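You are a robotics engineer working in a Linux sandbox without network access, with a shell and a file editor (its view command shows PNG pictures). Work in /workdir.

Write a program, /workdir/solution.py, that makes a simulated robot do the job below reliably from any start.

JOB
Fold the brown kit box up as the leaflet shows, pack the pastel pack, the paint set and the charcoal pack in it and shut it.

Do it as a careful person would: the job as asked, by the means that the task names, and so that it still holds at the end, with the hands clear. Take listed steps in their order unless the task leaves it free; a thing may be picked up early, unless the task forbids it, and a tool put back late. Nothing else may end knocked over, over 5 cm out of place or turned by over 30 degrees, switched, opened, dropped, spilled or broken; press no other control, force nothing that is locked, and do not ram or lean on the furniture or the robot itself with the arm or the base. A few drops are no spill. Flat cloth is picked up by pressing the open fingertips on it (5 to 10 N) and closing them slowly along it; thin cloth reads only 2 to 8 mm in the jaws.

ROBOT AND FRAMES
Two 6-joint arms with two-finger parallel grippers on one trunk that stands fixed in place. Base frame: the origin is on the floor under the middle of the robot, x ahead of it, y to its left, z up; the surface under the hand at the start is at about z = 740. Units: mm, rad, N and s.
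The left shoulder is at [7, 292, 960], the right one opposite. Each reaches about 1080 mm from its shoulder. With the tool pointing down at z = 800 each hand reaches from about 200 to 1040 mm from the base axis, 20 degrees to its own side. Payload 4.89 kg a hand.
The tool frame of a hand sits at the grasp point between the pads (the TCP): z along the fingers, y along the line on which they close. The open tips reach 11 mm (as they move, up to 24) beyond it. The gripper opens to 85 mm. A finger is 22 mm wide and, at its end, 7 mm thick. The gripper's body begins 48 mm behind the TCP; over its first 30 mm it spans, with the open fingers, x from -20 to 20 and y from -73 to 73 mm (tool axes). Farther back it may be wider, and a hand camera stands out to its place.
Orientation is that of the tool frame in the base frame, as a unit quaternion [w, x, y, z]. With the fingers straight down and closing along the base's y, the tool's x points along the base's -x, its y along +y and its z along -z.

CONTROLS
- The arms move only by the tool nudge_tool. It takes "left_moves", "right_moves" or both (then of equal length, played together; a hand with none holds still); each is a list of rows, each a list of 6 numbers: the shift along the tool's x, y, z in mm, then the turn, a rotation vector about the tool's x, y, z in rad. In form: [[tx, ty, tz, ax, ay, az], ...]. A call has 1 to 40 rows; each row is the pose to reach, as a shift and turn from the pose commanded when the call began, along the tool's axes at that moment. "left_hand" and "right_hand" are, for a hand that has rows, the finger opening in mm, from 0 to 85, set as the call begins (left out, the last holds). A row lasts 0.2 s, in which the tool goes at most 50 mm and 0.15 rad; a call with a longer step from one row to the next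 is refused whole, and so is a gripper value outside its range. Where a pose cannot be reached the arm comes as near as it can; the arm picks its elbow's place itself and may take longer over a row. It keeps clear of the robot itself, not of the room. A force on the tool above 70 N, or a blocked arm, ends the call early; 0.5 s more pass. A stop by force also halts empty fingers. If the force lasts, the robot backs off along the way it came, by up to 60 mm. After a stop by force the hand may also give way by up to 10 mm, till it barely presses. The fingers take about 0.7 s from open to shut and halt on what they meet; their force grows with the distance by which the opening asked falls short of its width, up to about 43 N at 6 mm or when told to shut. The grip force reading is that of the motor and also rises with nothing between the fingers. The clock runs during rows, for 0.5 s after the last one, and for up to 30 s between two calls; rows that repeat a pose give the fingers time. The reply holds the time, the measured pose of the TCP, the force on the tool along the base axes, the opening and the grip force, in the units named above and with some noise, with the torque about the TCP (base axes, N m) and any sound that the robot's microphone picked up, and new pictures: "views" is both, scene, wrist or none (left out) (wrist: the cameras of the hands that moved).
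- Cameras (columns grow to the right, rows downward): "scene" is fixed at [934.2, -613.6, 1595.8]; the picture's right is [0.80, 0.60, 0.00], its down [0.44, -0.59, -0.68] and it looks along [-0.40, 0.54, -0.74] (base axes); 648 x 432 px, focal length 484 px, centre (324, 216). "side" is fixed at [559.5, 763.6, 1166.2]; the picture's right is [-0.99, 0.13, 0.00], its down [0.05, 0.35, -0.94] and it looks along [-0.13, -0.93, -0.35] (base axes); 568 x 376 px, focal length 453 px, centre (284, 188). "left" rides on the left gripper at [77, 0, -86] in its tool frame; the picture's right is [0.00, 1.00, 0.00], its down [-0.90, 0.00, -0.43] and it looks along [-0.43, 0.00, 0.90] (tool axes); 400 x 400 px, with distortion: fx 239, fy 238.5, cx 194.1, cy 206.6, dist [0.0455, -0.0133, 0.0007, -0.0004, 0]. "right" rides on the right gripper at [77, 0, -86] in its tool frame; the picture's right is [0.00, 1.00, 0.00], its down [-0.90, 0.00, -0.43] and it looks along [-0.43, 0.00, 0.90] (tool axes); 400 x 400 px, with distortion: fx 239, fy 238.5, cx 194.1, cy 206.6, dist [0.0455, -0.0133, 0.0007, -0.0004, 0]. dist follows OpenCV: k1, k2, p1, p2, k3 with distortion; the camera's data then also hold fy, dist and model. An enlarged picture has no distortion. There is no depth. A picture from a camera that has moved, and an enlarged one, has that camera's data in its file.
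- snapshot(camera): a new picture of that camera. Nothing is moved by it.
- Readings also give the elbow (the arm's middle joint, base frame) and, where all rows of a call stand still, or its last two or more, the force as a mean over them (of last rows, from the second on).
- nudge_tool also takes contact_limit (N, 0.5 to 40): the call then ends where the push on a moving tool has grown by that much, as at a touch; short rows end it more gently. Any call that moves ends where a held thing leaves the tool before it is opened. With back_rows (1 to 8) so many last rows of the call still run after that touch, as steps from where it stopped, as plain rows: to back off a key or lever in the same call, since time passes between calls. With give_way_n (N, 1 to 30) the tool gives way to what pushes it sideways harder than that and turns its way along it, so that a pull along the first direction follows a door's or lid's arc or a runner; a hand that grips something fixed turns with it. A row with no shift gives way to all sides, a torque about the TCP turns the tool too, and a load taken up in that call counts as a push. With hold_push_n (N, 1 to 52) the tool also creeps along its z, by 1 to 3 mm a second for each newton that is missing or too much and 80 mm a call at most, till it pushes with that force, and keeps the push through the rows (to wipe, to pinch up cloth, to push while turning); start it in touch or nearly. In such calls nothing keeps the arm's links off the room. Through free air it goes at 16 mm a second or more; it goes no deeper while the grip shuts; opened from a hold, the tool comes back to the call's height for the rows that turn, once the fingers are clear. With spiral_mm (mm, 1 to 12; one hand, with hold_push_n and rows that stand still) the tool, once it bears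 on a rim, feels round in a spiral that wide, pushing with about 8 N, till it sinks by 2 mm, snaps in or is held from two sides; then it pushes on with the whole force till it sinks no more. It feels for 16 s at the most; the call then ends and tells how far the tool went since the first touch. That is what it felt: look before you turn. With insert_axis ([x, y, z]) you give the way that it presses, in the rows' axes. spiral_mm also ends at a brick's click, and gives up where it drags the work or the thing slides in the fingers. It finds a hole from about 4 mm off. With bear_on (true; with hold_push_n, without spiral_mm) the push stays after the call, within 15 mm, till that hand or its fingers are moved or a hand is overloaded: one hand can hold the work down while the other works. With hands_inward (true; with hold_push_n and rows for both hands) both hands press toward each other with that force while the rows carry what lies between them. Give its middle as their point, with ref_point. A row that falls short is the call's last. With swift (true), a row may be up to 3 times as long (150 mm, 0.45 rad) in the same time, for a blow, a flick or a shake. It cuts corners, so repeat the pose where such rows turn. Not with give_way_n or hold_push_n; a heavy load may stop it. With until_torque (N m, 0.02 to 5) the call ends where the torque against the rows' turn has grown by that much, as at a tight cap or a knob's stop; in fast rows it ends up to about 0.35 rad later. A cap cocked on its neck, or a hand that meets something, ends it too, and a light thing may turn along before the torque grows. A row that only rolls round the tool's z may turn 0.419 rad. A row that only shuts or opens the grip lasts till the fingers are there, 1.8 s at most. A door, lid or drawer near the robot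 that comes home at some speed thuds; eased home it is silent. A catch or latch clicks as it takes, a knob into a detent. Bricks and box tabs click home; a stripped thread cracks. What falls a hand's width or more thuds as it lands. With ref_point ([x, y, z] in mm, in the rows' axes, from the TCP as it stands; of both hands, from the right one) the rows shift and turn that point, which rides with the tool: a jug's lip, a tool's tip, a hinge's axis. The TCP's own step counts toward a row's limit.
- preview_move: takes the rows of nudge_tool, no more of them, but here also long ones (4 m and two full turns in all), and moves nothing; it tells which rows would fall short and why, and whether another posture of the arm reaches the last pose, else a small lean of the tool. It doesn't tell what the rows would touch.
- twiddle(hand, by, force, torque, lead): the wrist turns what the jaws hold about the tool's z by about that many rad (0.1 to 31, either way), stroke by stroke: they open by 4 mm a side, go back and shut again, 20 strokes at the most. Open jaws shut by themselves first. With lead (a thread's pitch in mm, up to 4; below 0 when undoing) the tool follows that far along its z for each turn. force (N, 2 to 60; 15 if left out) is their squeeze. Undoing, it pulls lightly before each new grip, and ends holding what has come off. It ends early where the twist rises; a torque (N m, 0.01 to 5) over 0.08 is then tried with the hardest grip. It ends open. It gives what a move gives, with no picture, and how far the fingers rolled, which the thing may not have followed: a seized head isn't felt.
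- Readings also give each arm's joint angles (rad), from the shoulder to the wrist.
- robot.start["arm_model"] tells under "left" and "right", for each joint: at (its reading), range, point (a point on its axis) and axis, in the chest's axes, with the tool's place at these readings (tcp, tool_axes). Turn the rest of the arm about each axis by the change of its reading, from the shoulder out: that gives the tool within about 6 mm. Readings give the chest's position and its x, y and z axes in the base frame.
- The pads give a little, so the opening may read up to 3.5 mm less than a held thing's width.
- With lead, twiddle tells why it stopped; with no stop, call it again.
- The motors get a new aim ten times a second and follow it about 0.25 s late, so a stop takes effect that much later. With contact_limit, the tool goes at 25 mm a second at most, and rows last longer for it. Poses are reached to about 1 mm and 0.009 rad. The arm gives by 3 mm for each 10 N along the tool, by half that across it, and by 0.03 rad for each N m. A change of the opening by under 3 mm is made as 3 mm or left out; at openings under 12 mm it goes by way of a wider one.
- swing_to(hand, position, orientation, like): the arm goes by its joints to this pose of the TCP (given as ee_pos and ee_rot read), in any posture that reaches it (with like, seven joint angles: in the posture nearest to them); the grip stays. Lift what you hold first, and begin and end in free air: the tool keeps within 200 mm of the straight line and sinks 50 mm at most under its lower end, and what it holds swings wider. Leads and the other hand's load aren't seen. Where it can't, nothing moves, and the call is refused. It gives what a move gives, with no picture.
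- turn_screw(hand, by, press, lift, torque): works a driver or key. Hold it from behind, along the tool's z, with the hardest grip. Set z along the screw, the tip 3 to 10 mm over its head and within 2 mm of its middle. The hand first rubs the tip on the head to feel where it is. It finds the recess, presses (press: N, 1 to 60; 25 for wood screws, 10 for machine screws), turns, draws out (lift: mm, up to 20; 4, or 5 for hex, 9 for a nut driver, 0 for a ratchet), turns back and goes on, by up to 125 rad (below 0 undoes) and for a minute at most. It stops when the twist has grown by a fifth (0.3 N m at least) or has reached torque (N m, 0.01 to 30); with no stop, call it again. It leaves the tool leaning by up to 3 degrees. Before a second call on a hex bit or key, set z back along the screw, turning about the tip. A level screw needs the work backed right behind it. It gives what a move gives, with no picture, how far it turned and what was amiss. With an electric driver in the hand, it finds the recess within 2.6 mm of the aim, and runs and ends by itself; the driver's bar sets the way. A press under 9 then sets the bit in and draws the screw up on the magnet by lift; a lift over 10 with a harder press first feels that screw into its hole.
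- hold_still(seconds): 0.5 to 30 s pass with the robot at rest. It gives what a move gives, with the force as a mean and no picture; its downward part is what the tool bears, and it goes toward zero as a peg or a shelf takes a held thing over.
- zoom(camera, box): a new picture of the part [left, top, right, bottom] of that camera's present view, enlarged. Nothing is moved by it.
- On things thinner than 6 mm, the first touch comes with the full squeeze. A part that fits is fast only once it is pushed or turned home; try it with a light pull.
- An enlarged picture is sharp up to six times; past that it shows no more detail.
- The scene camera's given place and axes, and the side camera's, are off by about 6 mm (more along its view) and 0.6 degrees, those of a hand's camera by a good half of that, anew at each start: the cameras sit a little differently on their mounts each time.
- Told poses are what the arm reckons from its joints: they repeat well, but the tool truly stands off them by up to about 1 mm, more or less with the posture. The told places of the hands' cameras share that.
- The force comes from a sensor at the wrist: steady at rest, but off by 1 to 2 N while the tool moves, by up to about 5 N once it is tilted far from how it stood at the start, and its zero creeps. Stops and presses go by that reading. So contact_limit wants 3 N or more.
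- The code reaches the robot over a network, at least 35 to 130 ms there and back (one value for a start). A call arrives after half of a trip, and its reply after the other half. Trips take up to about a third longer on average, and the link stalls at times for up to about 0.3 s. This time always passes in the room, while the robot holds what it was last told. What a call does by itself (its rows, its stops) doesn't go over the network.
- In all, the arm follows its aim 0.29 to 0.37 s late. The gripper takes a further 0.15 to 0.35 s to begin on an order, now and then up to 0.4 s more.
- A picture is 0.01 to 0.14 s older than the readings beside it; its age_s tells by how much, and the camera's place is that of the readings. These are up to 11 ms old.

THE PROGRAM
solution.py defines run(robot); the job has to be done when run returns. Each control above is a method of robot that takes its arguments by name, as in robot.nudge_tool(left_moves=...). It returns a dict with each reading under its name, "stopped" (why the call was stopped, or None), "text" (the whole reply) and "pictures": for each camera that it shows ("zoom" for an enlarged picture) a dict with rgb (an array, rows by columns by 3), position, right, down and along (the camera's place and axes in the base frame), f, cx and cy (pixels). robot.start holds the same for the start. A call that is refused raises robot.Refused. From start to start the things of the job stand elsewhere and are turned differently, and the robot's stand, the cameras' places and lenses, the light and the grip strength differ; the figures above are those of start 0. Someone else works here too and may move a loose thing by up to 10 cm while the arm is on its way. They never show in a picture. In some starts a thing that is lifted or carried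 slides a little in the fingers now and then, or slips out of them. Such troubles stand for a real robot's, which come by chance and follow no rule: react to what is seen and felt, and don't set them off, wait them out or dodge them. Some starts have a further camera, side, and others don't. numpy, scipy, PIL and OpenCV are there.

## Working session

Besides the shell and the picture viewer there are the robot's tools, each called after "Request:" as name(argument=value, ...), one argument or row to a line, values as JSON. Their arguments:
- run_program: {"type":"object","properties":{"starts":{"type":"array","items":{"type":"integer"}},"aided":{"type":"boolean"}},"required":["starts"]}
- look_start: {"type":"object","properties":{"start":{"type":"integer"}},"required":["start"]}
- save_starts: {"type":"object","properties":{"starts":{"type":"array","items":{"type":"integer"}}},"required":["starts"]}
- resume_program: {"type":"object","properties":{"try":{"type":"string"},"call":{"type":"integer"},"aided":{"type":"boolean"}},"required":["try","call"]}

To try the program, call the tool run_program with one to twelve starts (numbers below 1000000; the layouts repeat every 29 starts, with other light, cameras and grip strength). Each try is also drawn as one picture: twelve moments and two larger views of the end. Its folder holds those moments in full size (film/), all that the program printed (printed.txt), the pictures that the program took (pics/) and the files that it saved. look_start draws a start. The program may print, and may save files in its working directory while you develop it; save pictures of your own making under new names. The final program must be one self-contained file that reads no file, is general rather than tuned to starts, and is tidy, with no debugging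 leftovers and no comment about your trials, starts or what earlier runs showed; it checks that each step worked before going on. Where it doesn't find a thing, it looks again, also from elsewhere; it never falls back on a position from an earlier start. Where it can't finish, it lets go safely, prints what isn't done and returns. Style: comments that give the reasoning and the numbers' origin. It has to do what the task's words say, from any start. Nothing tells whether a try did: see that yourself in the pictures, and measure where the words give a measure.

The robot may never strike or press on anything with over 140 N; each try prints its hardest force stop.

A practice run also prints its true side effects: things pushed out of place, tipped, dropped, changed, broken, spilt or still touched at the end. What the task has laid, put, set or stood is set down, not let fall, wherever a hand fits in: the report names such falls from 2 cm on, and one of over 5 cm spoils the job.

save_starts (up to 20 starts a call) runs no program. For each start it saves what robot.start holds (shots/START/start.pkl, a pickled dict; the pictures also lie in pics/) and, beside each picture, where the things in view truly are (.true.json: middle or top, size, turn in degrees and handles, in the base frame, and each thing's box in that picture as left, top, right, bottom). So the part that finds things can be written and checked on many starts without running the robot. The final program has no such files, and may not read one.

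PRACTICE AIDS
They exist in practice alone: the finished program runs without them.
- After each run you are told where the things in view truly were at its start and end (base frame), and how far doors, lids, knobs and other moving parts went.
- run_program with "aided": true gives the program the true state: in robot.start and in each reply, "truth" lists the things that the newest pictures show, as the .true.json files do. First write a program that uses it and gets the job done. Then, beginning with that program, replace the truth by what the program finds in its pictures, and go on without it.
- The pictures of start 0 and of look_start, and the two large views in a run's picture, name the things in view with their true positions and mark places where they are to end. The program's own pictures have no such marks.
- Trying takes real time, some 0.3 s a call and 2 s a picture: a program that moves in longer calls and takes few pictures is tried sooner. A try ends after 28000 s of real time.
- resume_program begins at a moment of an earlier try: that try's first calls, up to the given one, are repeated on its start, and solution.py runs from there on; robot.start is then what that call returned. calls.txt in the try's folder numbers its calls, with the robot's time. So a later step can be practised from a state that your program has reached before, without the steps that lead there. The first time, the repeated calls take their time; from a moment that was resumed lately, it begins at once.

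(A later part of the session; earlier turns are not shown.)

```bash
cd /workdir && grep -B8 -A4 "^SETB" runs/047_start49/log.txt | cut -c1-260
```

```text
  #167 t341 r feel:516<hold:853<close_front:1043 tip[24.9  0.1  9.9] F[0.1 0.5 1.8] g0.0   
  #168 t343 r hold:854<close_front:1043<<module>:75 tip[25.3  0.4  3.1] F[-4.7 -5.2 26.8] g0.0   | box=370,33,741,-116,0
  #170 t346 l travel:565<travel:637<look:681 tip[-105.3   43.7  170.2] F[-0.6 -0.4 -0.5] g0.0   
LOOK #171 t346 read_box  ag 0.75 cpu0.8 box(372,32,-26) dpos [ 1.6 -0.7] dyaw -0.3 inne=-1/-0 lside=86/86 lfear=86/87 lbear=86/86 rside=85/86 rfear=86/85 rbear=86/85
  #173 t351 l travel:565<travel:637<fold:889 tip[-193.4    0.5   24.7] F[-0.  -0.6 -0.1] g0.0   | box=371,33,741,-116,0
  #174 t353 l feel:516<fold:894<act:1040 tip[-191.     0.1    5.6] F[-0.4 -0.8 -0.4] g0.0   
  #175 t355 l fold:897<act:1040<close_front:1043 tip[-191.6   -0.7    1. ] F[-0.2 -0.8  0. ] g0.0 STOP in row 5 (left hand): the force on the tool changed by as much as was asked; the c  
  #176 t356 l fold:902<act:1040<close_front:1043 tip[-187.7    0.4    1.3] F[-0.5 -0.7 -0.4] g0.0 STOP in row 5 (left hand): the force on the tool passed its limit at 70 N (the readings  
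SETBACK #176 t356 the left arm was stopped
  #177 t358 l lift:530<travel:559<travel:637 tip[-187.8    0.7  124.8] F[-0.2 -0.4 -0.8] g0.0   
  #179 t363 l travel:565<travel:637<park:644 tip[-93.  322.3 256. ] F[-0.4 -0.4 -0.5] g0.0   
  #180 t365 r lift:530<travel:559<travel:637 tip[ 26.5   0.4 135.5] F[ 0.5 -0.5  0.8] g0.0   
  #182 t369 r travel:565<travel:637<park:644 tip[ 198.9 -269.7  256.3] F[-0.5  0.6 -0.3] g0.0   
```

```bash
cd /workdir && cat src/b_vision.py src/c_arm.py src/e_run.py
```

```text
# ---------------------------------------------------------------------------------- vision

class View:
    """One picture, with how much each pixel looks like the table, the card and each pack."""

    def __init__(self, camera, data, white=None):
        """white: the table's colour in this camera; left out, this picture has to show mostly table."""
        self.camera, self.data = camera, data
        self.told = np.array(data["position"], float), np.array([data[k] for k in ("right", "down", "along")], float)
        self.mount(np.zeros(6))
        rgb = cv2.GaussianBlur(data["rgb"].astype(np.float32), (0, 0), 0.7) + 4
        self.free = np.ones(rgb.shape[:2], np.float32)
        if camera in HANDS:
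            self.free[228:] = 0     # the hand's own fingertips begin at row 237
        # Every camera has its own colour cast, so colours count relative to the grey table's.
        self.white = self.table_colour(rgb) if white is None else white
        self.rgb = rgb / self.white
        r, g, b = np.moveaxis(np.log(self.rgb), 2, 0)
        self.light = (r + g + b) / 3
        red, yellow = r - g, g - b
        # Card has about 0.17 of red and 0.26 of yellow. In shade, lit by other card, it is
        # browner still, and so is the table beside it.
        brown = red + yellow
        card = ramp(brown - 0.12 * ramp(self.light, -0.4, -1.4), 0.12, 0.32) * ramp(red - yellow, 0.25, 0.10)
        # Both effects mark off panels that face different ways.
        self.shade = 1.5 * np.clip(brown, 0, 1) - 0.6 * self.light
        grey = ramp(np.hypot(red, yellow), 0.16, 0.08)
        # Dark means darker than a light ground close by, which a broad shadow or the floor is not.
        size = int(60 * data["f"] / max(self.place[2] - TABLE - 90, 100))
        around = cv2.morphologyEx(self.light, cv2.MORPH_CLOSE, np.ones((size, size)))
        dark = (ramp(self.light - np.minimum(around, 0.1), -0.25, -0.55) * ramp(around, -0.8, -0.5)
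                * ramp(np.hypot(red, yellow), 0.30, 0.18) * (1 - card))
        # A pack's white lettering, 9 mm high, belongs to it.
        dark = cv2.morphologyEx(dark, cv2.MORPH_CLOSE, cv2.getStructuringElement(cv2.MORPH_ELLIPSE, (size // 14 * 2 + 1,) * 2))
        self.table = grey * (1 - dark) * ramp(self.light, -0.85, -0.55) * self.free
        r, g, b = np.moveaxis(self.rgb, 2, 0)
        # For each thing: a likeness from 0 to 1, and a tone that mixes linearly across its edges.
        self.likeness, self.tone = {}, {}
        for name, likeness, tone in (("box", card, r - b),
                                     ("pastel pack", ramp(-red - yellow, 0.15, 0.45), b - r),
                                     ("paint set", ramp(red - yellow, 0.15, 0.40) * (red > 0.15), r - g),
                                     ("charcoal pack", dark, -g)):
            self.likeness[name], self.tone[name] = (likeness * self.free).astype(np.float32), tone

    def mount(self, error):
        """Correct the told pose by a shift (mm) and a turn (degrees) in the camera's own axes."""
        place, axes = self.told
        self.place = place + error[:3] @ axes
        self.axes = Rotation.from_rotvec(error[3:], degrees=True).as_matrix() @ axes

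    def pixels(self, points):
        d = self.data
        x, y, z = np.moveaxis((points - self.place) @ self.axes.T, -1, 0)
        z = np.maximum(z, 1.0)
        x, y = np.clip(x / z, -1.6, 1.6), np.clip(y / z, -1.6, 1.6)
        k1, k2, p1, p2, k3 = d.get("dist", np.zeros(5))
        r2 = x * x + y * y
        gain = 1 + r2 * (k1 + r2 * (k2 + r2 * k3))
        x, y = (x * gain + 2 * p1 * x * y + p2 * (r2 + 2 * x * x),
                y * gain + 2 * p2 * x * y + p1 * (r2 + 2 * y * y))
        return np.stack([d["cx"] + d["f"] * x, d["cy"] + d.get("fy", d["f"]) * y], -1)

    @staticmethod
    def read(image, pixels):
        """The image at these pixels (a 2-D array of them); zero outside the picture."""
        return cv2.remap(image, pixels.astype(np.float32), None, cv2.INTER_LINEAR, borderValue=0)

    def table_colour(self, rgb):
        """The commonest of the greyer, lighter colours over the part of the table in reach."""
        grid = np.stack(np.meshgrid(np.arange(240, 760, 6.0), np.arange(-480, 400, 6.0), TABLE), -1)[:, :, 0]
        pixels = self.pixels(grid)
        colours = self.read(rgb, pixels)[self.read(self.free, pixels) > 0.99]
        if len(colours) < 200:
            colours = rgb.reshape(-1, 3)
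        colours = colours[colours.sum(1) > 0.55 * np.percentile(colours.sum(1), 85)]
        warmth = np.log(colours[:, 0] / colours[:, 2])
        return np.median(colours[np.abs(warmth - np.percentile(warmth, 15)) < 0.08], axis=0)


class Edges:
    """The edge points of a thing that one view should show, and what lies just beyond them."""

    def __init__(self, thing, state, view, margin=2.0):
        """margin: pixels from an edge at which its two sides are read; 2 is just clear of the blur."""
        self.thing, self.view = thing, view
        rot, shift = thing.frames(state)
        own = thing.owner
        points, along, out = (np.einsum("nij,nj->ni", rot[own], a) for a in (thing.points, thing.along, thing.out))
        points += shift[own]
        across = unit(np.cross(along, points - view.place))
        across *= np.sign(np.sum(across * out, 1))[:, None]
        normals = rot[:, :, 2]
        facing = np.sum(across * normals[own], 1)
        depth = np.linalg.norm(points - view.place, axis=1)
        aside = across * (depth * margin / view.data["f"] + np.abs(facing) * thing.thickness / 2)[:, None]

        corners = np.einsum("fij,fkj->fki", rot, thing.corners) + shift[:, None] - view.place
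        walls = np.cross(corners, np.roll(corners, -1, 1))

        def first_hit(targets):
            rays = unit(targets - view.place)
            sides = np.einsum("fkj,nj->nfk", walls, rays, optimize=True)
            with np.errstate(divide="ignore", invalid="ignore"):
                reach = np.sum(corners[:, 0] * normals, 1) / (rays @ normals.T)
            reach[~((sides.min(2) >= 0) | (sides.max(2) <= 0)) | ~(reach > 0)] = np.inf
            return reach.argmin(1), reach.min(1)

        (inside, near), (beyond, far) = first_hit(points - aside), first_hit(points + aside)
        outline = np.isinf(far)
        bent = np.abs(np.sum(normals[own] * normals[beyond], 1)) < cos(25)
        keep = (inside == own) & np.isfinite(near) & (outline | (far > depth - 4) & (bent | (far > depth + 8)))
        sides = view.pixels(np.stack([points - aside, points + aside], 1))
        keep &= (view.read(view.free, sides) > 0.99).all(1)
        # A panel seen edge-on has no area in this model, yet its thickness hides what lies beside it.
        edge_on = (np.abs(np.sum((points - view.place) * normals[own], 1)) < 0.05 * depth) & (thing.thickness > 0)
        keep &= cdist(sides[:, 1], view.pixels(points[edge_on])).min(1, initial=np.inf) > 3
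        self.owner, self.outline = own[keep], outline[keep]
        # Of the card's two faces, the one that stands out farther makes the outline.
        face = (outline * np.sign(facing) * thing.thickness / 2)[:, None]
        self.flat = (thing.points + face * UP)[keep]
        self.sides, self.at = sides[keep], view.pixels((points + face * normals[own])[keep])
        # Points that crowd together in the picture share one vote.
        spacing = thing.SPACING * view.data["f"] / depth[keep]
        self.share = 1 / np.maximum(1 - cdist(self.at, self.at) / spacing, 0).sum(0)

    def evidence(self):
        """For each point, from -1 to 1, whether the picture has this edge there."""
        if not len(self.owner):
            return np.zeros(0)
        view = self.view
        mine, table, shade = (view.read(image, self.sides).T for image in
                              (view.likeness[self.thing.name], view.table, view.shade))
        # Something that is neither table nor the thing may hide it, and counts for nothing.
        against_table = mine[0] * (1 - mine[1]) - 0.5 * (table[0] + mine[1])
        step = ramp(np.abs(shade[0] - shade[1]), 0.04, 0.3)
        within = 0.7 * (step - 0.3) * mine[0] * mine[1] - 0.5 * (table[0] + table[1])
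        return self.share * np.where(self.outline, against_table, within)

    def locate(self, span):
        """Search span pixels to either side of each point for its edge, to a fraction of a pixel."""
        view, name = self.view, self.thing.name
        self.weight = np.zeros(len(self.owner))
        self.found = self.at
        self.normal = unit(self.sides[:, 1] - self.sides[:, 0])
        if not len(self.owner):
            return self
        steps = np.arange(-span - 2, span + 2.1, 0.5)
        line = self.found[:, None] + steps[:, None] * self.normal[:, None]
        tone, shade, mine, free = (view.read(image, line) for image in
                                   (view.tone[name], view.shade, view.likeness[name], view.free))
        slope = np.where(self.outline[:, None], tone[:, 2:-6] - tone[:, 6:-2], np.abs(shade[:, 2:-6] - shade[:, 6:-2]))
        fits = mine[:, :-8] * np.where(self.outline[:, None], 1 - mine[:, 8:], mine[:, 8:]) * (free[:, 8:] > 0.99)
        k = np.clip((slope * (fits > 0.4)).argmax(1), 1, slope.shape[1] - 2)
        rows = np.arange(len(k))
        before, peak, after = (slope[rows, k + i] for i in (-1, 0, 1))
        offset = steps[k + 4] + 0.25 * np.clip((after - before) / np.maximum(2 * peak - before - after, 1e-6), -2, 2)
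        self.found = self.found + offset[:, None] * self.normal
        good = (fits[rows, k] > 0.4) & (peak >= np.maximum(before, after)) & (self.outline | (peak > 0.08))
        # An edge within the outline is doubled by the card's cut face, so it is trusted less.
        self.weight = good * np.where(self.outline, 1.0, 0.5) * np.sqrt(self.share)
        return self

    def misfit(self, frames):
        rot, shift = frames
        points = np.einsum("nij,nj->ni", rot[self.owner], self.flat) + shift[self.owner]
        return self.weight * np.sum((self.view.pixels(points) - self.found) * self.normal, 1)


POSE = ["x", "y", "yaw"]


def agreement(thing, views, margin=2.0):
    """The mean evidence for the thing's outline: about 0.8 where it fits, below 0 where not."""
    edges = [Edges(thing, thing.state, view, margin) for view in views]
    return float(sum(e.evidence()[e.outline].sum() for e in edges) / (sum(e.share[e.outline].sum() for e in edges) + 10))


def scan(thing, views, guesses, margin=2.0):
    """Adopt the one of these sets of hinge angles for which the pictures hold the most evidence."""
    def score(guess):
        return sum(Edges(thing, {**thing.state, **guess}, view, margin).evidence().sum() for view in views)
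    thing.state.update(max(guesses, key=score))


def refine(thing, views, free, mounts=None, spans=(5, 3, 2)):
    """Fit the free parts of the state to the edges; with mounts, fit the cameras' errors too."""
    cameras = sorted({view.camera for view in views}) if mounts is not None else []
    # The cameras' errors are told to be about 3.5 mm and 0.35 degrees; the rest is loosely held.
    spread = np.r_[[5.0] * len(free), np.tile([3.0] * 3 + [0.35] * 3, len(cameras))]
    values = np.concatenate([[thing[k] for k in free]] + [mounts[c] for c in cameras])
    prior = np.r_[values[:len(free)], np.zeros(6 * len(cameras))]

    def assume(values):
        thing.state.update(zip(free, map(float, values)))
        for camera, error in zip(cameras, values[len(free):].reshape(-1, 6)):
            mounts[camera] = error.copy()
            for view in views:
                if view.camera == camera:
                    view.mount(error)

    def misfits(values):
        assume(values)
        frames = thing.frames(thing.state)
        return np.concatenate([e.misfit(frames) for e in edges] + [(values - prior) / spread])

    for span in spans:
        edges = [Edges(thing, thing.state, view).locate(span) for view in views]
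        values = least_squares(misfits, values, loss="soft_l1", f_scale=0.4, x_scale=spread, max_nfev=12).x
        assume(values)


def search(thing, views, middle, reach, yaws, count=1):
    """The count poses, within reach of middle, in which the thing's silhouette fits the pictures best.

    Each picture is laid on the level of the thing's first panel and the silhouette is slid
    over it: the thing's colour should fill it, and be missing from a rim around it.
    """
    cell = 4.0 if thing.name == "box" else 3.0
    level = TABLE + thing.level
    size = np.linalg.norm(thing.to_own(thing.outlines())[..., :2], axis=-1).max()
    half, moves = int(1.25 * size / cell) + 8, int(reach / cell)
    axis = np.arange(-half - moves, half + moves + 1) * cell
    grid = np.stack(np.meshgrid(middle[0] + axis, middle[1] + axis, level), -1)[:, :, 0]
    maps = []
    for view in views:
        pixels = view.pixels(grid)
        mine = cv2.morphologyEx(view.read(view.likeness[thing.name], pixels), cv2.MORPH_CLOSE, np.ones((5, 5)))
        maps.append(mine - 0.5 * (1 - mine) * view.read(view.free, pixels))
    scores = np.zeros((len(yaws), 2 * moves + 1, 2 * moves + 1), np.float32)
    for score, yaw in zip(scores, yaws):
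        outlines = thing.outlines({**thing.state, "x": middle[0], "y": middle[1], "yaw": yaw})
        for view, seen in zip(views, maps):
            rays = outlines - view.place
            shadow = view.place + rays * (level - view.place[2]) / np.minimum(rays[..., 2:], -1.0)
            shape = np.zeros((2 * half + 1,) * 2, np.uint8)
            for outline in shadow:
                cv2.fillConvexPoly(shape, np.int32(16 * ((outline[:, :2] - middle) / cell + half)), 1, shift=4)
            rim = cv2.dilate(shape, np.ones((11, 11))) - cv2.dilate(shape, np.ones((3, 3)))
            template = shape / max(shape.sum(), 1) - 0.7 * rim / max(rim.sum(), 1)
            score += cv2.matchTemplate(seen, template.astype(np.float32), cv2.TM_CCORR)
    poses = []
    for _ in range(count):
        k, row, col = np.unravel_index(scores.argmax(), scores.shape)
        poses.append(dict(x=middle[0] + (col - moves) * cell, y=middle[1] + (row - moves) * cell, yaw=yaws[k]))
        scores[:, max(row - 12, 0):row + 13, max(col - 12, 0):col + 13] = -np.inf
    return poses


# ------------------------------------------------------------------------------------ arms

DOWN = np.diag([-1.0, 1.0, -1.0])       # fingers straight down, camera toward the robot
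CAMERA = np.array([77.0, 0.0, -86.0])   # the hand camera's place in the tool frame
FINGER = 11.0                           # half a finger's width


def tip_length(gap):
    """How far the fingertips reach beyond the TCP: they swing on links 57 mm long."""
    return np.sqrt(57.0 ** 2 - (gap / 2 - 6) ** 2) - 33.1


def attitude(facing, lean=(0, 0)):
    """The tool with its camera on the heading facing, and the wrist leaning by the level vector lean."""
    tilt = Rotation.from_rotvec(np.cross(UP, [*lean[:2], 0.0]), degrees=True).as_matrix()
    return tilt @ turn(UP, facing - 180) @ DOWN


def facing_and_lean(rot):
    """The inverse of attitude."""
    wrist = -rot[:, 2]
    lean = unit(wrist[:2]) * np.degrees(np.arccos(np.clip(wrist[2], -1, 1)))
    upright = (attitude(180, lean) @ DOWN).T @ rot
    return np.degrees(np.arctan2(upright[1, 0], upright[0, 0])), lean


def turn_between(a, b):
    return Rotation.from_matrix(a.T @ b).as_rotvec()


class Arm:
    """One arm, moved by poses (position, rotation matrix) of its TCP in the base frame."""

    def __init__(self, robot, name):
        self.robot, self.name, self.reply = robot, name, robot.start
        self.aim = self.pose        # rows count from the commanded pose, so it is kept track of

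    @property
    def pose(self):
        w, x, y, z = self.reply[f"{self.name}_ee_rot"]
        return np.array(self.reply[f"{self.name}_ee_pos"], float), Rotation.from_quat([x, y, z, w]).as_matrix()

    @property
    def force(self):
        return np.array(self.reply[f"{self.name}_wrist_force"], float)

    @property
    def gap(self):
        return self.reply[f"{self.name}_finger_gap"]

    def rows(self, poses):
        place, rot = self.aim
        return [np.r_[(p - place) @ rot, turn_between(rot, r)].tolist() for p, r in poses]

    def move(self, poses, step=40.0, gap=None, touch=None, spin=0.14, **options):
        """Go through the poses, by at most step mm and spin rad a row. True if it ended at a touch."""
        path = []
        for (p0, r0), (p1, r1) in zip([self.aim] + poses, poses):
            twist = turn_between(r0, r1)
            n = int(max(np.linalg.norm(p1 - p0) / step, np.linalg.norm(twist) / spin) + 0.999) or 1
            path += [(p0 + (p1 - p0) * k / n, r0 @ Rotation.from_rotvec(twist * k / n).as_matrix())
                     for k in range(1, n + 1)]
        if touch is not None:
            options["contact_limit"] = touch
        if gap is not None:
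            options[f"{self.name}_hand"] = float(gap)
        for first in range(0, len(path), 40):
            part = path[first:first + 40]
            self.reply = self.robot.nudge_tool(**{f"{self.name}_moves": self.rows(part)}, **options)
            why = self.reply["stopped"]
            self.aim = self.pose if why else part[-1]
            if why and touch is not None and "as much as was asked" in why:
                return True
            if why and "left the tool" not in why:
                raise Setback(f"the {self.name} arm was stopped")
            if why:
                return False
        return False

    def feel(self, poses, step=5.0, limit=5.0, **options):
        """A move through what should be free air."""
        if self.move(poses, step, touch=limit, **options):
            raise Setback(f"the {self.name} hand met something")

    def grip(self, gap):
        self.move([self.aim] * 3, gap=gap)

    def wait(self, seconds):
        self.reply = self.robot.hold_still(seconds=seconds)

    def lift(self, height):
        """Rise straight up till the fingertips are at this height over the table."""
        place, rot = self.aim
        rise = TABLE + height + tip_length(0) - place[2]
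        if rise > 1:
            self.move([(place + rise * UP, rot)], 25)
            self.aim = self.pose

    def can_follow(self, poses):
        return "fall short" not in self.robot.preview_move(**{f"{self.name}_moves": self.rows(poses)})["text"]

    def route(self, goal, height):
        """From here to above the goal, at this height at least, with roll and lean changing evenly."""
        (start, rot), (place, goal_rot) = self.aim, goal
        (facing, lean), (goal_facing, goal_lean) = facing_and_lean(rot), facing_and_lean(goal_rot)
        over, roll = np.r_[place[:2], max(place[2], TABLE + height + tip_length(0))], wrap(goal_facing - facing)
        return [(start + (over - start) * t, attitude(facing + roll * t, lean + (goal_lean - lean) * t))
                for t in np.linspace(0, 1, 3 + int(abs(roll) / 45))[1:]]

    def unwind(self):
        """The wrist rolls 175 degrees to either side: from the middle, the short way round is the right one."""
        roll = SIGN[self.name] * np.degrees(self.reply[f"{self.name}_joint angles"][-1])     # the arms are mirrored
        if abs(roll) > 20:
            place, (facing, lean) = self.aim[0], facing_and_lean(self.aim[1])
            turned = [(place, attitude(facing - roll * t, lean)) for t in (0.5, 1, 1)]
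            if self.can_follow(turned):
                self.move(turned)
                self.aim = self.pose

    def travel(self, ways, height, gap=None):
        """Go, at this height or above, to the first pose of the first way that the arm can follow.

        Returns the index of that way.
        """
        self.lift(height)
        for index in [0, *range(len(ways))]:
            way = ways[index]
            route = self.route(way[0], height)
            if self.can_follow(route + way):
                # The repeated rows let the arm, which follows 0.3 s late, catch up at the corner.
                self.move(route + route[-1:] + [way[0]] * 2, gap=gap)
                self.aim = self.pose
                if np.linalg.norm(self.aim[0] - way[0][0]) > 12:
                    raise Setback(f"the {self.name} arm fell short")
                return index
            self.unwind()
        raise Setback(f"the {self.name} arm cannot get there")

def run(robot):
    job = Job(robot)
    steps = job.steps()
    try:
        while steps:
            _, step, arguments = steps[0]
            try:
                step(*arguments)
            except Setback:     # between a step's own tries; each step begins by looking, so it can be repeated
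                job.recover()
                step(*arguments)
            steps.pop(0)
        print("The box is folded, packed and shut.")
    except (Unfinished, Setback, robot.Refused) as trouble:
        print(f"Stopped: {trouble}. Not done: {', '.join(what for what, *_ in steps)}.")
    try:
        job.hands_off()
    except (Setback, robot.Refused) as trouble:
        print(f"The hands are not clear: {trouble}.")
```

```bash
cd /workdir && sed -n 1,470p src/d_job.py
```

```text
# --------------------------------------------------------------------------------- the job

def patch(middle, angle, length, width):
    """The corners of a level rectangle."""
    return np.array([np.asarray(middle)[:2] + (a * length * heading(angle) + b * width * heading(angle + 90))[:2] / 2
                     for a, b in ((1, 1), (-1, 1), (-1, -1), (1, -1))])


def clearance(a, b):
    """The widest gap between two convex outlines, seen from above; below 0 where they overlap."""
    a, b = a[:, :2], b[:, :2]
    sides = np.vstack([a - np.roll(a, 1, 0), b - np.roll(b, 1, 0)])
    sides = sides[np.linalg.norm(sides, axis=1) > 1e-3]
    normals = unit(sides[:, ::-1] * [1, -1]).T
    return np.maximum((a @ normals).min(0) - (b @ normals).max(0), (b @ normals).min(0) - (a @ normals).max(0)).max()


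def angles(hinge, low, high, step=3):
    return [{hinge: float(a)} for a in np.arange(low, high + 0.1, step)]


def roll_angles(total):
    """How a bend divides between the two creases of the 5 mm wall top: the outer one gives first."""
    top = float(np.interp(total, [0, 100, 180], [0, 10, 88]))
    return {"top": top, "inner": total - top}


# With the tabs home, the front wall has squared the sides and the ears that it holds.
LOCKED = {**roll_angles(180), **dict.fromkeys(["front", "left side", "right side", "left front ear", "right front ear"], 90.0)}


class Job:
    def __init__(self, robot):
        self.robot = robot
        self.arms = {hand: Arm(robot, hand) for hand in HANDS}
        self.mounts = {hand: np.zeros(6) for hand in HANDS}
        self.whites = {}                # the table's colour in each hand's first, high picture
        self.box = Thing("box", box_panels(), CARD / 2, CARD)
        self.packs = [Pack("pastel pack", 95, 48, 18), Pack("paint set", 80, 52, 17), Pack("charcoal pack", 100, 32, 16)]
        self.overviews = []             # pictures of the table around the blank
        self.height = 125.0             # of the fingertips in transit: the front wall unrolled stands 110
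        self.holder = None              # (hand, spot) while a fingertip holds the card down
        self.parked = set()
        self.carrying = None            # (hand, pack)
        self.grasp_offset = 0.0         # of the fingers from the carried pack's middle, along it
        self.fallen = {}                # pack: the hand that lost it, till it is known to lie flat
        self.snags = dict.fromkeys(self.packs, 0)       # how often the hand was stopped on its way to each
        self.peaks = {}                 # how far each crease was last bent

    # ---- places

    def pose(self, point, facing, lean=(0, 0), x=0.0, y=0.0, gap=0.0):
        """The TCP's pose that puts the point (x, y) of the fingertips' plane at a point of the box frame."""
        rot = turn(UP, self.box["yaw"]) @ attitude(facing, lean)
        return self.box.to_base(point) - rot @ [x, y, tip_length(gap)], rot

    def tip(self, hand, x=0.0):
        place, rot = self.arms[hand].pose
        return self.box.to_own(place + rot @ [x, 0, tip_length(0)])

    def travel(self, hand, ways, gap=None, height=None):
        self.parked.discard(hand)
        if self.holder and self.holder[0] == hand:
            self.holder = None
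        return self.arms[hand].travel(ways, height or self.height, gap)

    def park(self, hand):
        """Stand the hand off on its own side, clear of the other arm's work."""
        if hand not in self.parked:
            s = SIGN[hand]
            place = np.array([430, self.box["y"] + 330 * s, TABLE + 280])
            self.travel(hand, [[(place + [dx, 0, 0], attitude(90 * s + 30 * s))] for dx in (0, 60)])
            self.parked.add(hand)

    @property
    def front_hand(self):
        """The arms must not cross, so each end of the box goes to the arm toward which it is turned."""
        return "right" if sin(self.box["yaw"]) > 0 else "left"

    def place_of(self, pack):
        return self.box.to_own([pack["x"], pack["y"], TABLE])

    def hand_for(self, pack):
        return "left" if self.place_of(pack)[1] > 0 else "right"

    def is_inside(self, pack):
        return (np.abs(self.place_of(pack)[:2]) < (BACK_U, SIDE_V)).all()

    def walls(self):
        """The outlines of the panels that rise from the table."""
        return [o for o in self.box.outlines() if o[:, 2].min() < TABLE + 10 < o[:, 2].max() - 10]

    # ---- looking

    def picture(self, hand):
        view = View(hand, self.robot.snapshot(camera=hand)["pictures"][hand], self.whites.get(hand))
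        self.whites[hand] = view.white
        view.mount(self.mounts[hand])
        return view

    def look(self, hand, target, distance=250, tilt=25, azimuth=None):
        """A picture of a point of the box frame, from that far, that tilted and (by default) the hand's side."""
        def eye_pose(azimuth):
            # The middle of what the fingers leave free lies 7.5 degrees off the tool's axis.
            rot = turn(UP, self.box["yaw"]) @ attitude(azimuth, (tilt - 7.5) * heading(azimuth))
            eye = self.box.to_base(target + distance * (sin(tilt) * heading(azimuth) + cos(tilt) * UP))
            return eye - rot @ CAMERA, rot
        azimuth = 90 * SIGN[hand] if azimuth is None else azimuth
        self.travel(hand, [[eye_pose(azimuth + d)] for d in (0, 20, -20, 45, -45)])
        return self.picture(hand)

    def sweep_table(self):
        """Pictures of all the table in reach, from high above."""
        views = []
        for hand, s in SIGN.items():
            for x, y in ((380, 60), (560, 60), (560, 280), (380, 280)):
                self.travel(hand, [[(np.array([x, y * s, TABLE + 360.0]), attitude(f))] for f in (180, 120 * s)])
                views.append(self.picture(hand))
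            self.park(hand)
        return views

    def calibration_views(self):
        """Six pictures from each hand: the first and the last are for the packs beside the blank.

        Opposite headings part a camera's offset from the blank's place, and unlike distances
        part its offset from its turn.
        """
        views = []
        for hand, s in SIGN.items():
            self.park(OTHER[hand])
            for target, distance, tilt, azimuth in (
                    ((0, 260 * s, 0), 450, 8, 90 * s), ((55, 0, 0), 330, 20, 90 * s), ((0, 60 * s, 0), 240, 25, 90 * s),
                    ((0, 0, 0), 300, 8, 180), ((55, 0, 0), 330, 10, -90 * s), ((0, 220 * s, 0), 430, 30, -90 * s)):
                views.append(self.look(hand, target, distance, tilt, azimuth))
        self.park("right")
        return views

    def survey(self):
        """Find the blank, and use its known outline to find how each camera sits on its hand."""
        box = self.box
        views = [View(name, data) for name, data in self.robot.start["pictures"].items()]
        for _ in range(3):
            box.state.update(*search(box, views, (480, 0), 300, np.arange(-180, 180, 5.0)))
            views = self.calibration_views()
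            box.state.update(*search(box, views, (box["x"], box["y"]), 130, box["yaw"] + np.arange(-30, 31, 2.0)))
            refine(box, views, POSE, spans=(10, 6))
            refine(box, views, POSE, self.mounts, (12, 8, 5, 3, 2))
            if min(agreement(box, [view]) for i, view in enumerate(views) if 0 < i % 6 < 5) > 0.6:
                break
            self.mounts = {hand: np.zeros(6) for hand in HANDS}
            views = self.sweep_table()
        else:
            raise Unfinished("the kit box was not found")
        self.overviews = views
        for pack in self.packs:
            if not self.spot_pack(pack, views, (box["x"], box["y"]), 450):
                self.find_pack(pack)

    def read_box(self, views, scans=(), free=(), margin=2.0):
        """Fit the box to new pictures: try each list of guesses in scans, then fit the free hinges."""
        box, before = self.box, dict(self.box.state)
        for moved in (False, True):
            if moved:       # someone may have shifted it by up to 100 mm
                box.state.update(before)
                for reach, turns in ((130, np.arange(-45, 46, 5.0)), (30, np.arange(-6, 7, 2.0))):
                    box.state.update(*search(box, views, (box["x"], box["y"]), reach, box["yaw"] + turns))
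            refine(box, views, POSE, spans=(8, 4) if moved else (5,))
            for guesses in scans:
                scan(box, views, guesses, margin)
            refine(box, views, POSE + list(free), spans=(2 + margin, 3, 2))
            if agreement(box, views) > (0.5 if moved else 0.45):
                break
        else:
            box.state.update(before)
            raise Setback("the box is not as expected")
        for pack in self.packs:
            self.spot_pack(pack, views)
        if self.holder and np.linalg.norm(self.tip(self.holder[0])[:2] - self.holder[1]) > 12:
            raise Setback("the box is not under the holding finger as planned")

    def spot_pack(self, pack, views, middle=None, reach=130):
        """Update a pack's pose if these pictures show it, at its last place or within reach of middle."""
        before, walls = dict(pack.state), self.walls()

        def shown(view):
            # Read 5.5 mm from the edges, past the pack's own shadow; a part out of view counts against it.
            margin = 5.5 * view.data["f"] / np.linalg.norm(view.place - pack.to_base((0, 0, 0)))
            return agreement(pack, [view], margin) * view.read(view.free, view.pixels(pack.face())).mean()

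        def fitted(pose):
            pack.state.update(pose)
            refine(pack, views, POSE, spans=(8, 4, 2))
            # The robot's dark base (within 200 mm) and the shaded foot of a wall can pass for a dark pack.
            possible = pack["x"] > 200 and all(clearance(pack.outlines()[0], wall) > -6 for wall in walls)
            # Glare spoils single pictures, so the best one counts.
            return possible * max(map(shown, views)), dict(pack.state)

        # Where something still lies at the last place, it is the pack in glare, or only just shifted.
        if not middle and max(view.read(view.free - view.table - view.likeness["box"], view.pixels(pack.face())).mean()
                              for view in views) > 0.4:
            reach = 50
        score, pose = (0, None) if middle else fitted(before)
        found = score >= 0.42       # soft shadows reach 0.4
        if not found:
            guesses = search(pack, views, middle or (before["x"], before["y"]), reach, np.arange(0, 180, 10.0), 4)
            score, pose = max(map(fitted, guesses), key=lambda fit: fit[0])
            found = score >= 0.5
        pack.state.update(pose if found else before)
        return found

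    def find_pack(self, pack):
        """Look for a pack from near, from other sides (it may shine), and then all over the table.

        A new place counts once a second picture bears it out. Returns the hand on the pack's side.
        """
        for _ in range(3):
            for distance, tilt, aside in ((280, 25, 0), (420, 20, 180), (260, 3, 0), (300, 35, 45), (300, 35, -45)):
                if pack["x"]:
                    place, hand = self.place_of(pack), self.hand_for(pack)
                    try:
                        self.park(OTHER[hand])
                        view = self.look(hand, place, distance, tilt, (90 + aside) * SIGN[hand])
                    except Setback:
                        continue
                    if self.spot_pack(pack, [view]) and np.linalg.norm(pack.to_own(self.box.to_base(place))) < 15:
                        return hand
            self.spot_pack(pack, self.sweep_table(), (480, 0), 520)
        raise Unfinished(f"the {pack.name} was not found")

    # ---- trying and trying again

    def achieve(self, what, look, done, act, hold=None, tries=8):
        """Look, and act till done() holds."""
        for attempt in range(tries + 1):
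            try:
                if hold:
                    self.hold(*hold)
                look()
                if done():
                    return
                if attempt < tries:
                    act()
            except Setback as setback:
                print(f"{what}: {setback}")
                self.recover()
        raise Unfinished(what)

    def recover(self):
        """Take the hands off the work and find the box again, from both sides."""
        for _ in range(2):
            try:
                self.hands_off()
                views = []
                for hand, s in SIGN.items():
                    views.append(self.look(hand, (30, 40 * s, 30), 400, 20))
                    self.park(hand)
                return self.read_box(views)
            except Setback:
                pass

    def hands_off(self):
        if self.carrying:
            self.put_aside(*self.carrying)
        # The holder leaves last, so that the other hand cannot take the card along.
        for hand in sorted(HANDS, key=lambda hand: bool(self.holder) and self.holder[0] == hand):
            arm = self.arms[hand]
            if 1.5 < arm.gap < 12:
                arm.grip(arm.gap + 20)
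            self.park(hand)

    # ---- folding

    def hold(self, hand, spot, leans, push=25, level=CARD, facing=None):
        """Hold the card down with a closed fingertip, the wrist leaning out of the other's way."""
        if self.holder == (hand, spot):
            return
        self.park(OTHER[hand])
        arm, facing = self.arms[hand], facing or 90 * SIGN[hand]
        ways = [[self.pose((*spot, level + z), facing, lean) for z in (60, 8)] for lean in leans]
        place, rot = ways[self.travel(hand, ways, gap=0)][1]
        arm.feel([(place, rot)])
        arm.move([(place, rot)] * 8, hold_push_n=push, bear_on=True, insert_axis=(-UP @ rot).tolist())
        arm.aim = arm.pose[0] - 0.3 * push * UP, rot        # the arm gives 0.3 mm for each newton
        self.holder = hand, spot
        if arm.force[2] < push / 2 or self.tip(hand)[2] < level - 6:
            raise Setback("the finger does not bear on the card")

    def fold(self, hand, crease, out, length, start, peak, dwell, facing=None, radius=38):
        """Fold a panel that leaves the point crease on the heading out from the angle start to peak.

        A finger cannot get under a flat panel. It stands on the table, pushes against the cut
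        edge and rises: the rubber (friction about 1.2) takes the edge along. From 40 degrees on
        it slides down the panel's back to the given radius and pushes it over.
        """
        arm, outward, facing = self.arms[hand], heading(out), out if facing is None else facing
        x = -FINGER if facing == out else FINGER
        crease = np.array([*crease, 0.0])
        floor, bite, twist = 0.0, 2.0, 0

        def tip(distance, z):
            # Leaning 2 degrees inward puts the edge of the tip that meets the card lowest.
            return self.pose(crease + distance * outward + z * UP, facing + twist, -2 * outward, x)

        def arc(a, off=0.0, low=0.0):
            if a <= 90:
                push = np.interp(a, [35, 55], [bite, -CARD / 2])
                return tip(length * cos(a) - push + off, floor - low + length * sin(a) - (length - radius) * ramp(a, 40, 90))
            z = radius * sin(a) + CARD / 2 * (1 - cos(a)) + 1.2 * ramp(a, 150, 180)
            return tip(radius * cos(a) + CARD / 2 * sin(a), floor + z)

        start = 0.0 if start < 4 else min(start, 90)
        if start < 40:
            self.make_room([self.box.to_base(np.c_[patch(crease + (length + 18) * outward, out, 26, 26), [0] * 4])])
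        ways, twists = [], (0, 6, -6, 12, -12)      # a slight twist gets the wrist off its roll limit
        for twist in twists:
            ways.append([tip(length * cos(start) + 8, length * sin(start) + 25)] + [arc(a) for a in (start, 90, peak)])
        twist = twists[self.travel(hand, ways, gap=0)]
        if start >= 40:
            arm.feel([arc(start, 8)])
        else:
            edge, level = length * cos(start), length * sin(start) - 3
            arm.feel([tip(edge + 6, max(level, 5))] * 3)
            idle = arm.force
            if not start:
                touched = arm.move([tip(edge + 6, -6)], 2, touch=4)
                floor = self.tip(hand, x)[2]
                if not touched or abs(floor) > 3:
                    raise Setback("the finger did not land on the table")
                level = floor - 0.6
            arm.move([tip(edge + 6, level), tip(edge + 4, level)] + [tip(edge - bite, level)] * 3, 2)
            # 6 N on the edge is twice what lifting takes; the table's friction comes on top.
            while bite < 7.5:
                force = arm.force - idle
                if force @ turn(UP, self.box["yaw"]) @ outward > 6 + max(force[2], 0):
                    break
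                bite += 0.8
                arm.move([tip(edge - bite, level)] * 3)
            if not start:       # squashing the tip on the table seats the edge higher on the rubber
                arm.move([tip(edge - bite, floor - z) for z in (3, 6, 6, 3, 0)])
        low = 3 * bool(start)
        arm.move([arc(a, low=low * ramp(a, 90, 60)) for a in np.arange(start, min(peak, 60), 3)]
                 + [arc(a) for a in np.arange(max(start, 60), peak, 5)] + [arc(peak)] * 2)
        arm.wait(dwell)
        arm.move([arc(a) for a in np.arange(peak, 0.55 * peak - 15, -8)] + [arc(min(0.55 * peak - 15, 90), 6)])

    def unfold(self, hand, crease, out, length, start, goal):
        """Push a panel that was folded too far back from the inside; half of that push stays."""
        arm, outward, z = self.arms[hand], heading(out), 0.55 * length
        least = start - 2 * (start - goal) - 3

        def tip(distance, z):
            return self.pose(np.array([*crease, z]) + distance * outward, out, x=FINGER)

        inside = min(length * cos(start), 0) - 7
        end = z / np.tan(np.radians(least)) if least < 90 else length * cos(least)
        self.travel(hand, [[tip(inside, length + 15), tip(end, z)]], gap=0)
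        arm.feel([tip(inside, z)])
        arm.move([tip(end - CARD / 2, z)], 3)
        arm.wait(5)
        arm.move([tip(inside, z)], 4)

    def next_peak(self, hinge, first, goal):
        """A crease keeps about 0.6 of any further bend. One that stayed low had slipped off the finger."""
        now = self.box[hinge]
        if hinge not in self.peaks:
            self.peaks[hinge] = first
        elif now > goal - 25:
            self.peaks[hinge] = min(self.peaks[hinge] + (goal - now) / 0.6, 178)
        return self.peaks[hinge]

    def set_panel(self, hand, hinge, crease, length, window, first, dwell, look, hold, **how):
        """Fold a panel till it rests within a window of angles."""
        out, goal = self.box.panels[hinge][2], np.mean(window)

        def act():
            if self.box[hinge] > goal:
                self.unfold(hand, crease, out, length, self.box[hinge], goal)
            else:
                self.fold(hand, crease, out, length, self.box[hinge], self.next_peak(hinge, first, goal), dwell, **how)
            self.box.state[hinge] = goal

        self.achieve(f"folding the {hinge}", look, lambda: window[0] <= self.box[hinge] <= window[1], act, hold)

    def look_at(self, hand, target, *hinges, free=()):
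        """A look for achieve that measures these hinges, each anywhere from flat to 150 degrees."""
        return lambda: self.read_box([self.look(hand, target)], [angles(h, 0, 150) for h in hinges], hinges + free)

    def side_hold(self, hand):
        return OTHER[hand], (0, -35 * SIGN[hand]), [(0, -22 * SIGN[hand])]

    def raise_side(self, hand):
        """Just short of upright: past 90 degrees the ears would dig into the floor as they swing."""
        s, side = SIGN[hand], f"{hand} side"
        self.set_panel(hand, side, (0, SIDE_V * s), SIDE_LEN, (78, 88), 144, 15,
                       self.look_at(hand, (0, 65 * s, 25), side), self.side_hold(hand))

    def turn_ears(self, hand):
        s, side = SIGN[hand], f"{hand} side"
        ears = {-1: f"{hand} front ear", 1: f"{hand} back ear"}
        for e, ear in ears.items():
            self.achieve(f"folding the {ear}", self.look_at(hand, (0, 65 * s, 25), ear, free=(side,)),
                         lambda: self.box[ear] > 76, lambda: self.turn_ear(hand, e, ear), self.side_hold(hand))
        if self.box[side] < 85:
            self.square_side(hand)

    def turn_ear(self, hand, e, ear):
        """Sweep an ear round, low down, where pushing it hardly bends the side that it hangs on."""
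        arm, s = self.arms[hand], SIGN[hand]
        corners = np.array([(a * FINGER, b * y, -z) for y, z in ((6, 0), (13, 6)) for a in (1, -1) for b in (1, -1)])

        def sweep(a, off=0.0, up=0.0):
            along, behind = np.array([e * cos(a), -s * sin(a), 0]), np.array([e * sin(a), s * cos(a), 0])
            facing = 90 * s - e * s * np.interp(a, [0, 45, 135, 180], [0, 40, -40, 0])
            # The wrist leans away from the ear, so that only the tip touches it.
            lean = ease * np.array([np.interp(a, [0, 90, 180], [14, 10, 14]), 13]) * behind[:2]
            tips = corners @ attitude(facing, lean).T
            # The ear's lower edge rises as it passes the middle, since the side leans outward.
            z = 5 + up + np.interp(a, [0, 60, 100, 135, 160], [0, 7, 8, 2, 0]) - tips[:, 2].min()
            point = [e * EAR_U, s * 87, z] + 44 * along + (CARD / 2 + off - (tips @ behind).min()) * behind
            return self.pose(point, facing, lean)

        start, peak = max(self.box[ear] - 10, 0), self.next_peak(ear, 146, 86)
        ways, eases = [], (1.0, 0.7, 0.45)      # less lean, where the arm is cramped
        for ease in eases:
            ways.append([sweep(start, 16, 55), sweep(start, 16)] + [sweep(a) for a in np.linspace(start, peak, 7)])
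        ease = eases[self.travel(hand, ways, gap=0)]
        arm.feel([sweep(start, 16)])
        self.box.state[ear] = 86.0
        arm.feel([sweep(a) for a in np.linspace(start, peak, 26)], 40, 10)
        arm.wait(6)
        arm.move([sweep(a) for a in np.arange(peak, 59, -8)])

    def square_side(self, hand):
        """Turning the ears lets the side sag; pushed upright, it keeps half of the way."""
        arm, s = self.arms[hand], SIGN[hand]
        above, beside, upright = (self.pose((0, v * s, z), 90 * s, (0, 8 * s), -FINGER)
                                  for v, z in ((104, 70), (104, 32), (SIDE_V + 0.3, 32)))
        self.travel(hand, [[above, beside, upright]], gap=0)
        arm.move([beside, beside, upright], 4, touch=4)
        arm.wait(5)
        arm.move([beside], 5)
        self.box.state[f"{hand} side"] = (self.box[f"{hand} side"] + 90) / 2

    def close_front(self):
        """Front wall up, inner wall rolled over the ears, tabs clicked into the floor."""
        box, hand = self.box, self.front_hand
        hold = OTHER[hand], (25, 0), [(25, 0)], 28

        def look():
            # The states in which the wall can rest: let go unlatched, it falls back to 52 degrees or less.
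            flat = [{"front": 0.0, **roll_angles(t)} for t in range(0, 131, 10)]
            raised = [{"front": f, **roll_angles(t)} for f in range(6, 67, 6) for t in range(80, 141, 10)]
            views = [self.look(hand, (-105, 45 * SIGN[hand], 25))]
            self.read_box(views, [flat + raised + [LOCKED]], ("front", "inner"), 3.5)

        def rolled():
            return box["top"] + box["inner"]

        def act():
            if box["front"] > 30 and rolled() > 70:
                self.roll_in(hand)
            elif rolled() > 70:
                # The creased inner wall makes a blunt edge, by which the front wall is lifted.
                self.fold(hand, (FRONT_U, 0), 180, 58.4, box["front"], 84, 8, facing=0, radius=54)
                box.state["front"] = 42.0
            else:
                # The inner wall is creased while it lies flat: in the air there is nothing to bend it against.
                self.fold(hand, (INNER_U + 0.9, 0), 180, WALL, rolled(), 178, 4, facing=0)
                box.state.update(roll_angles(100))
```

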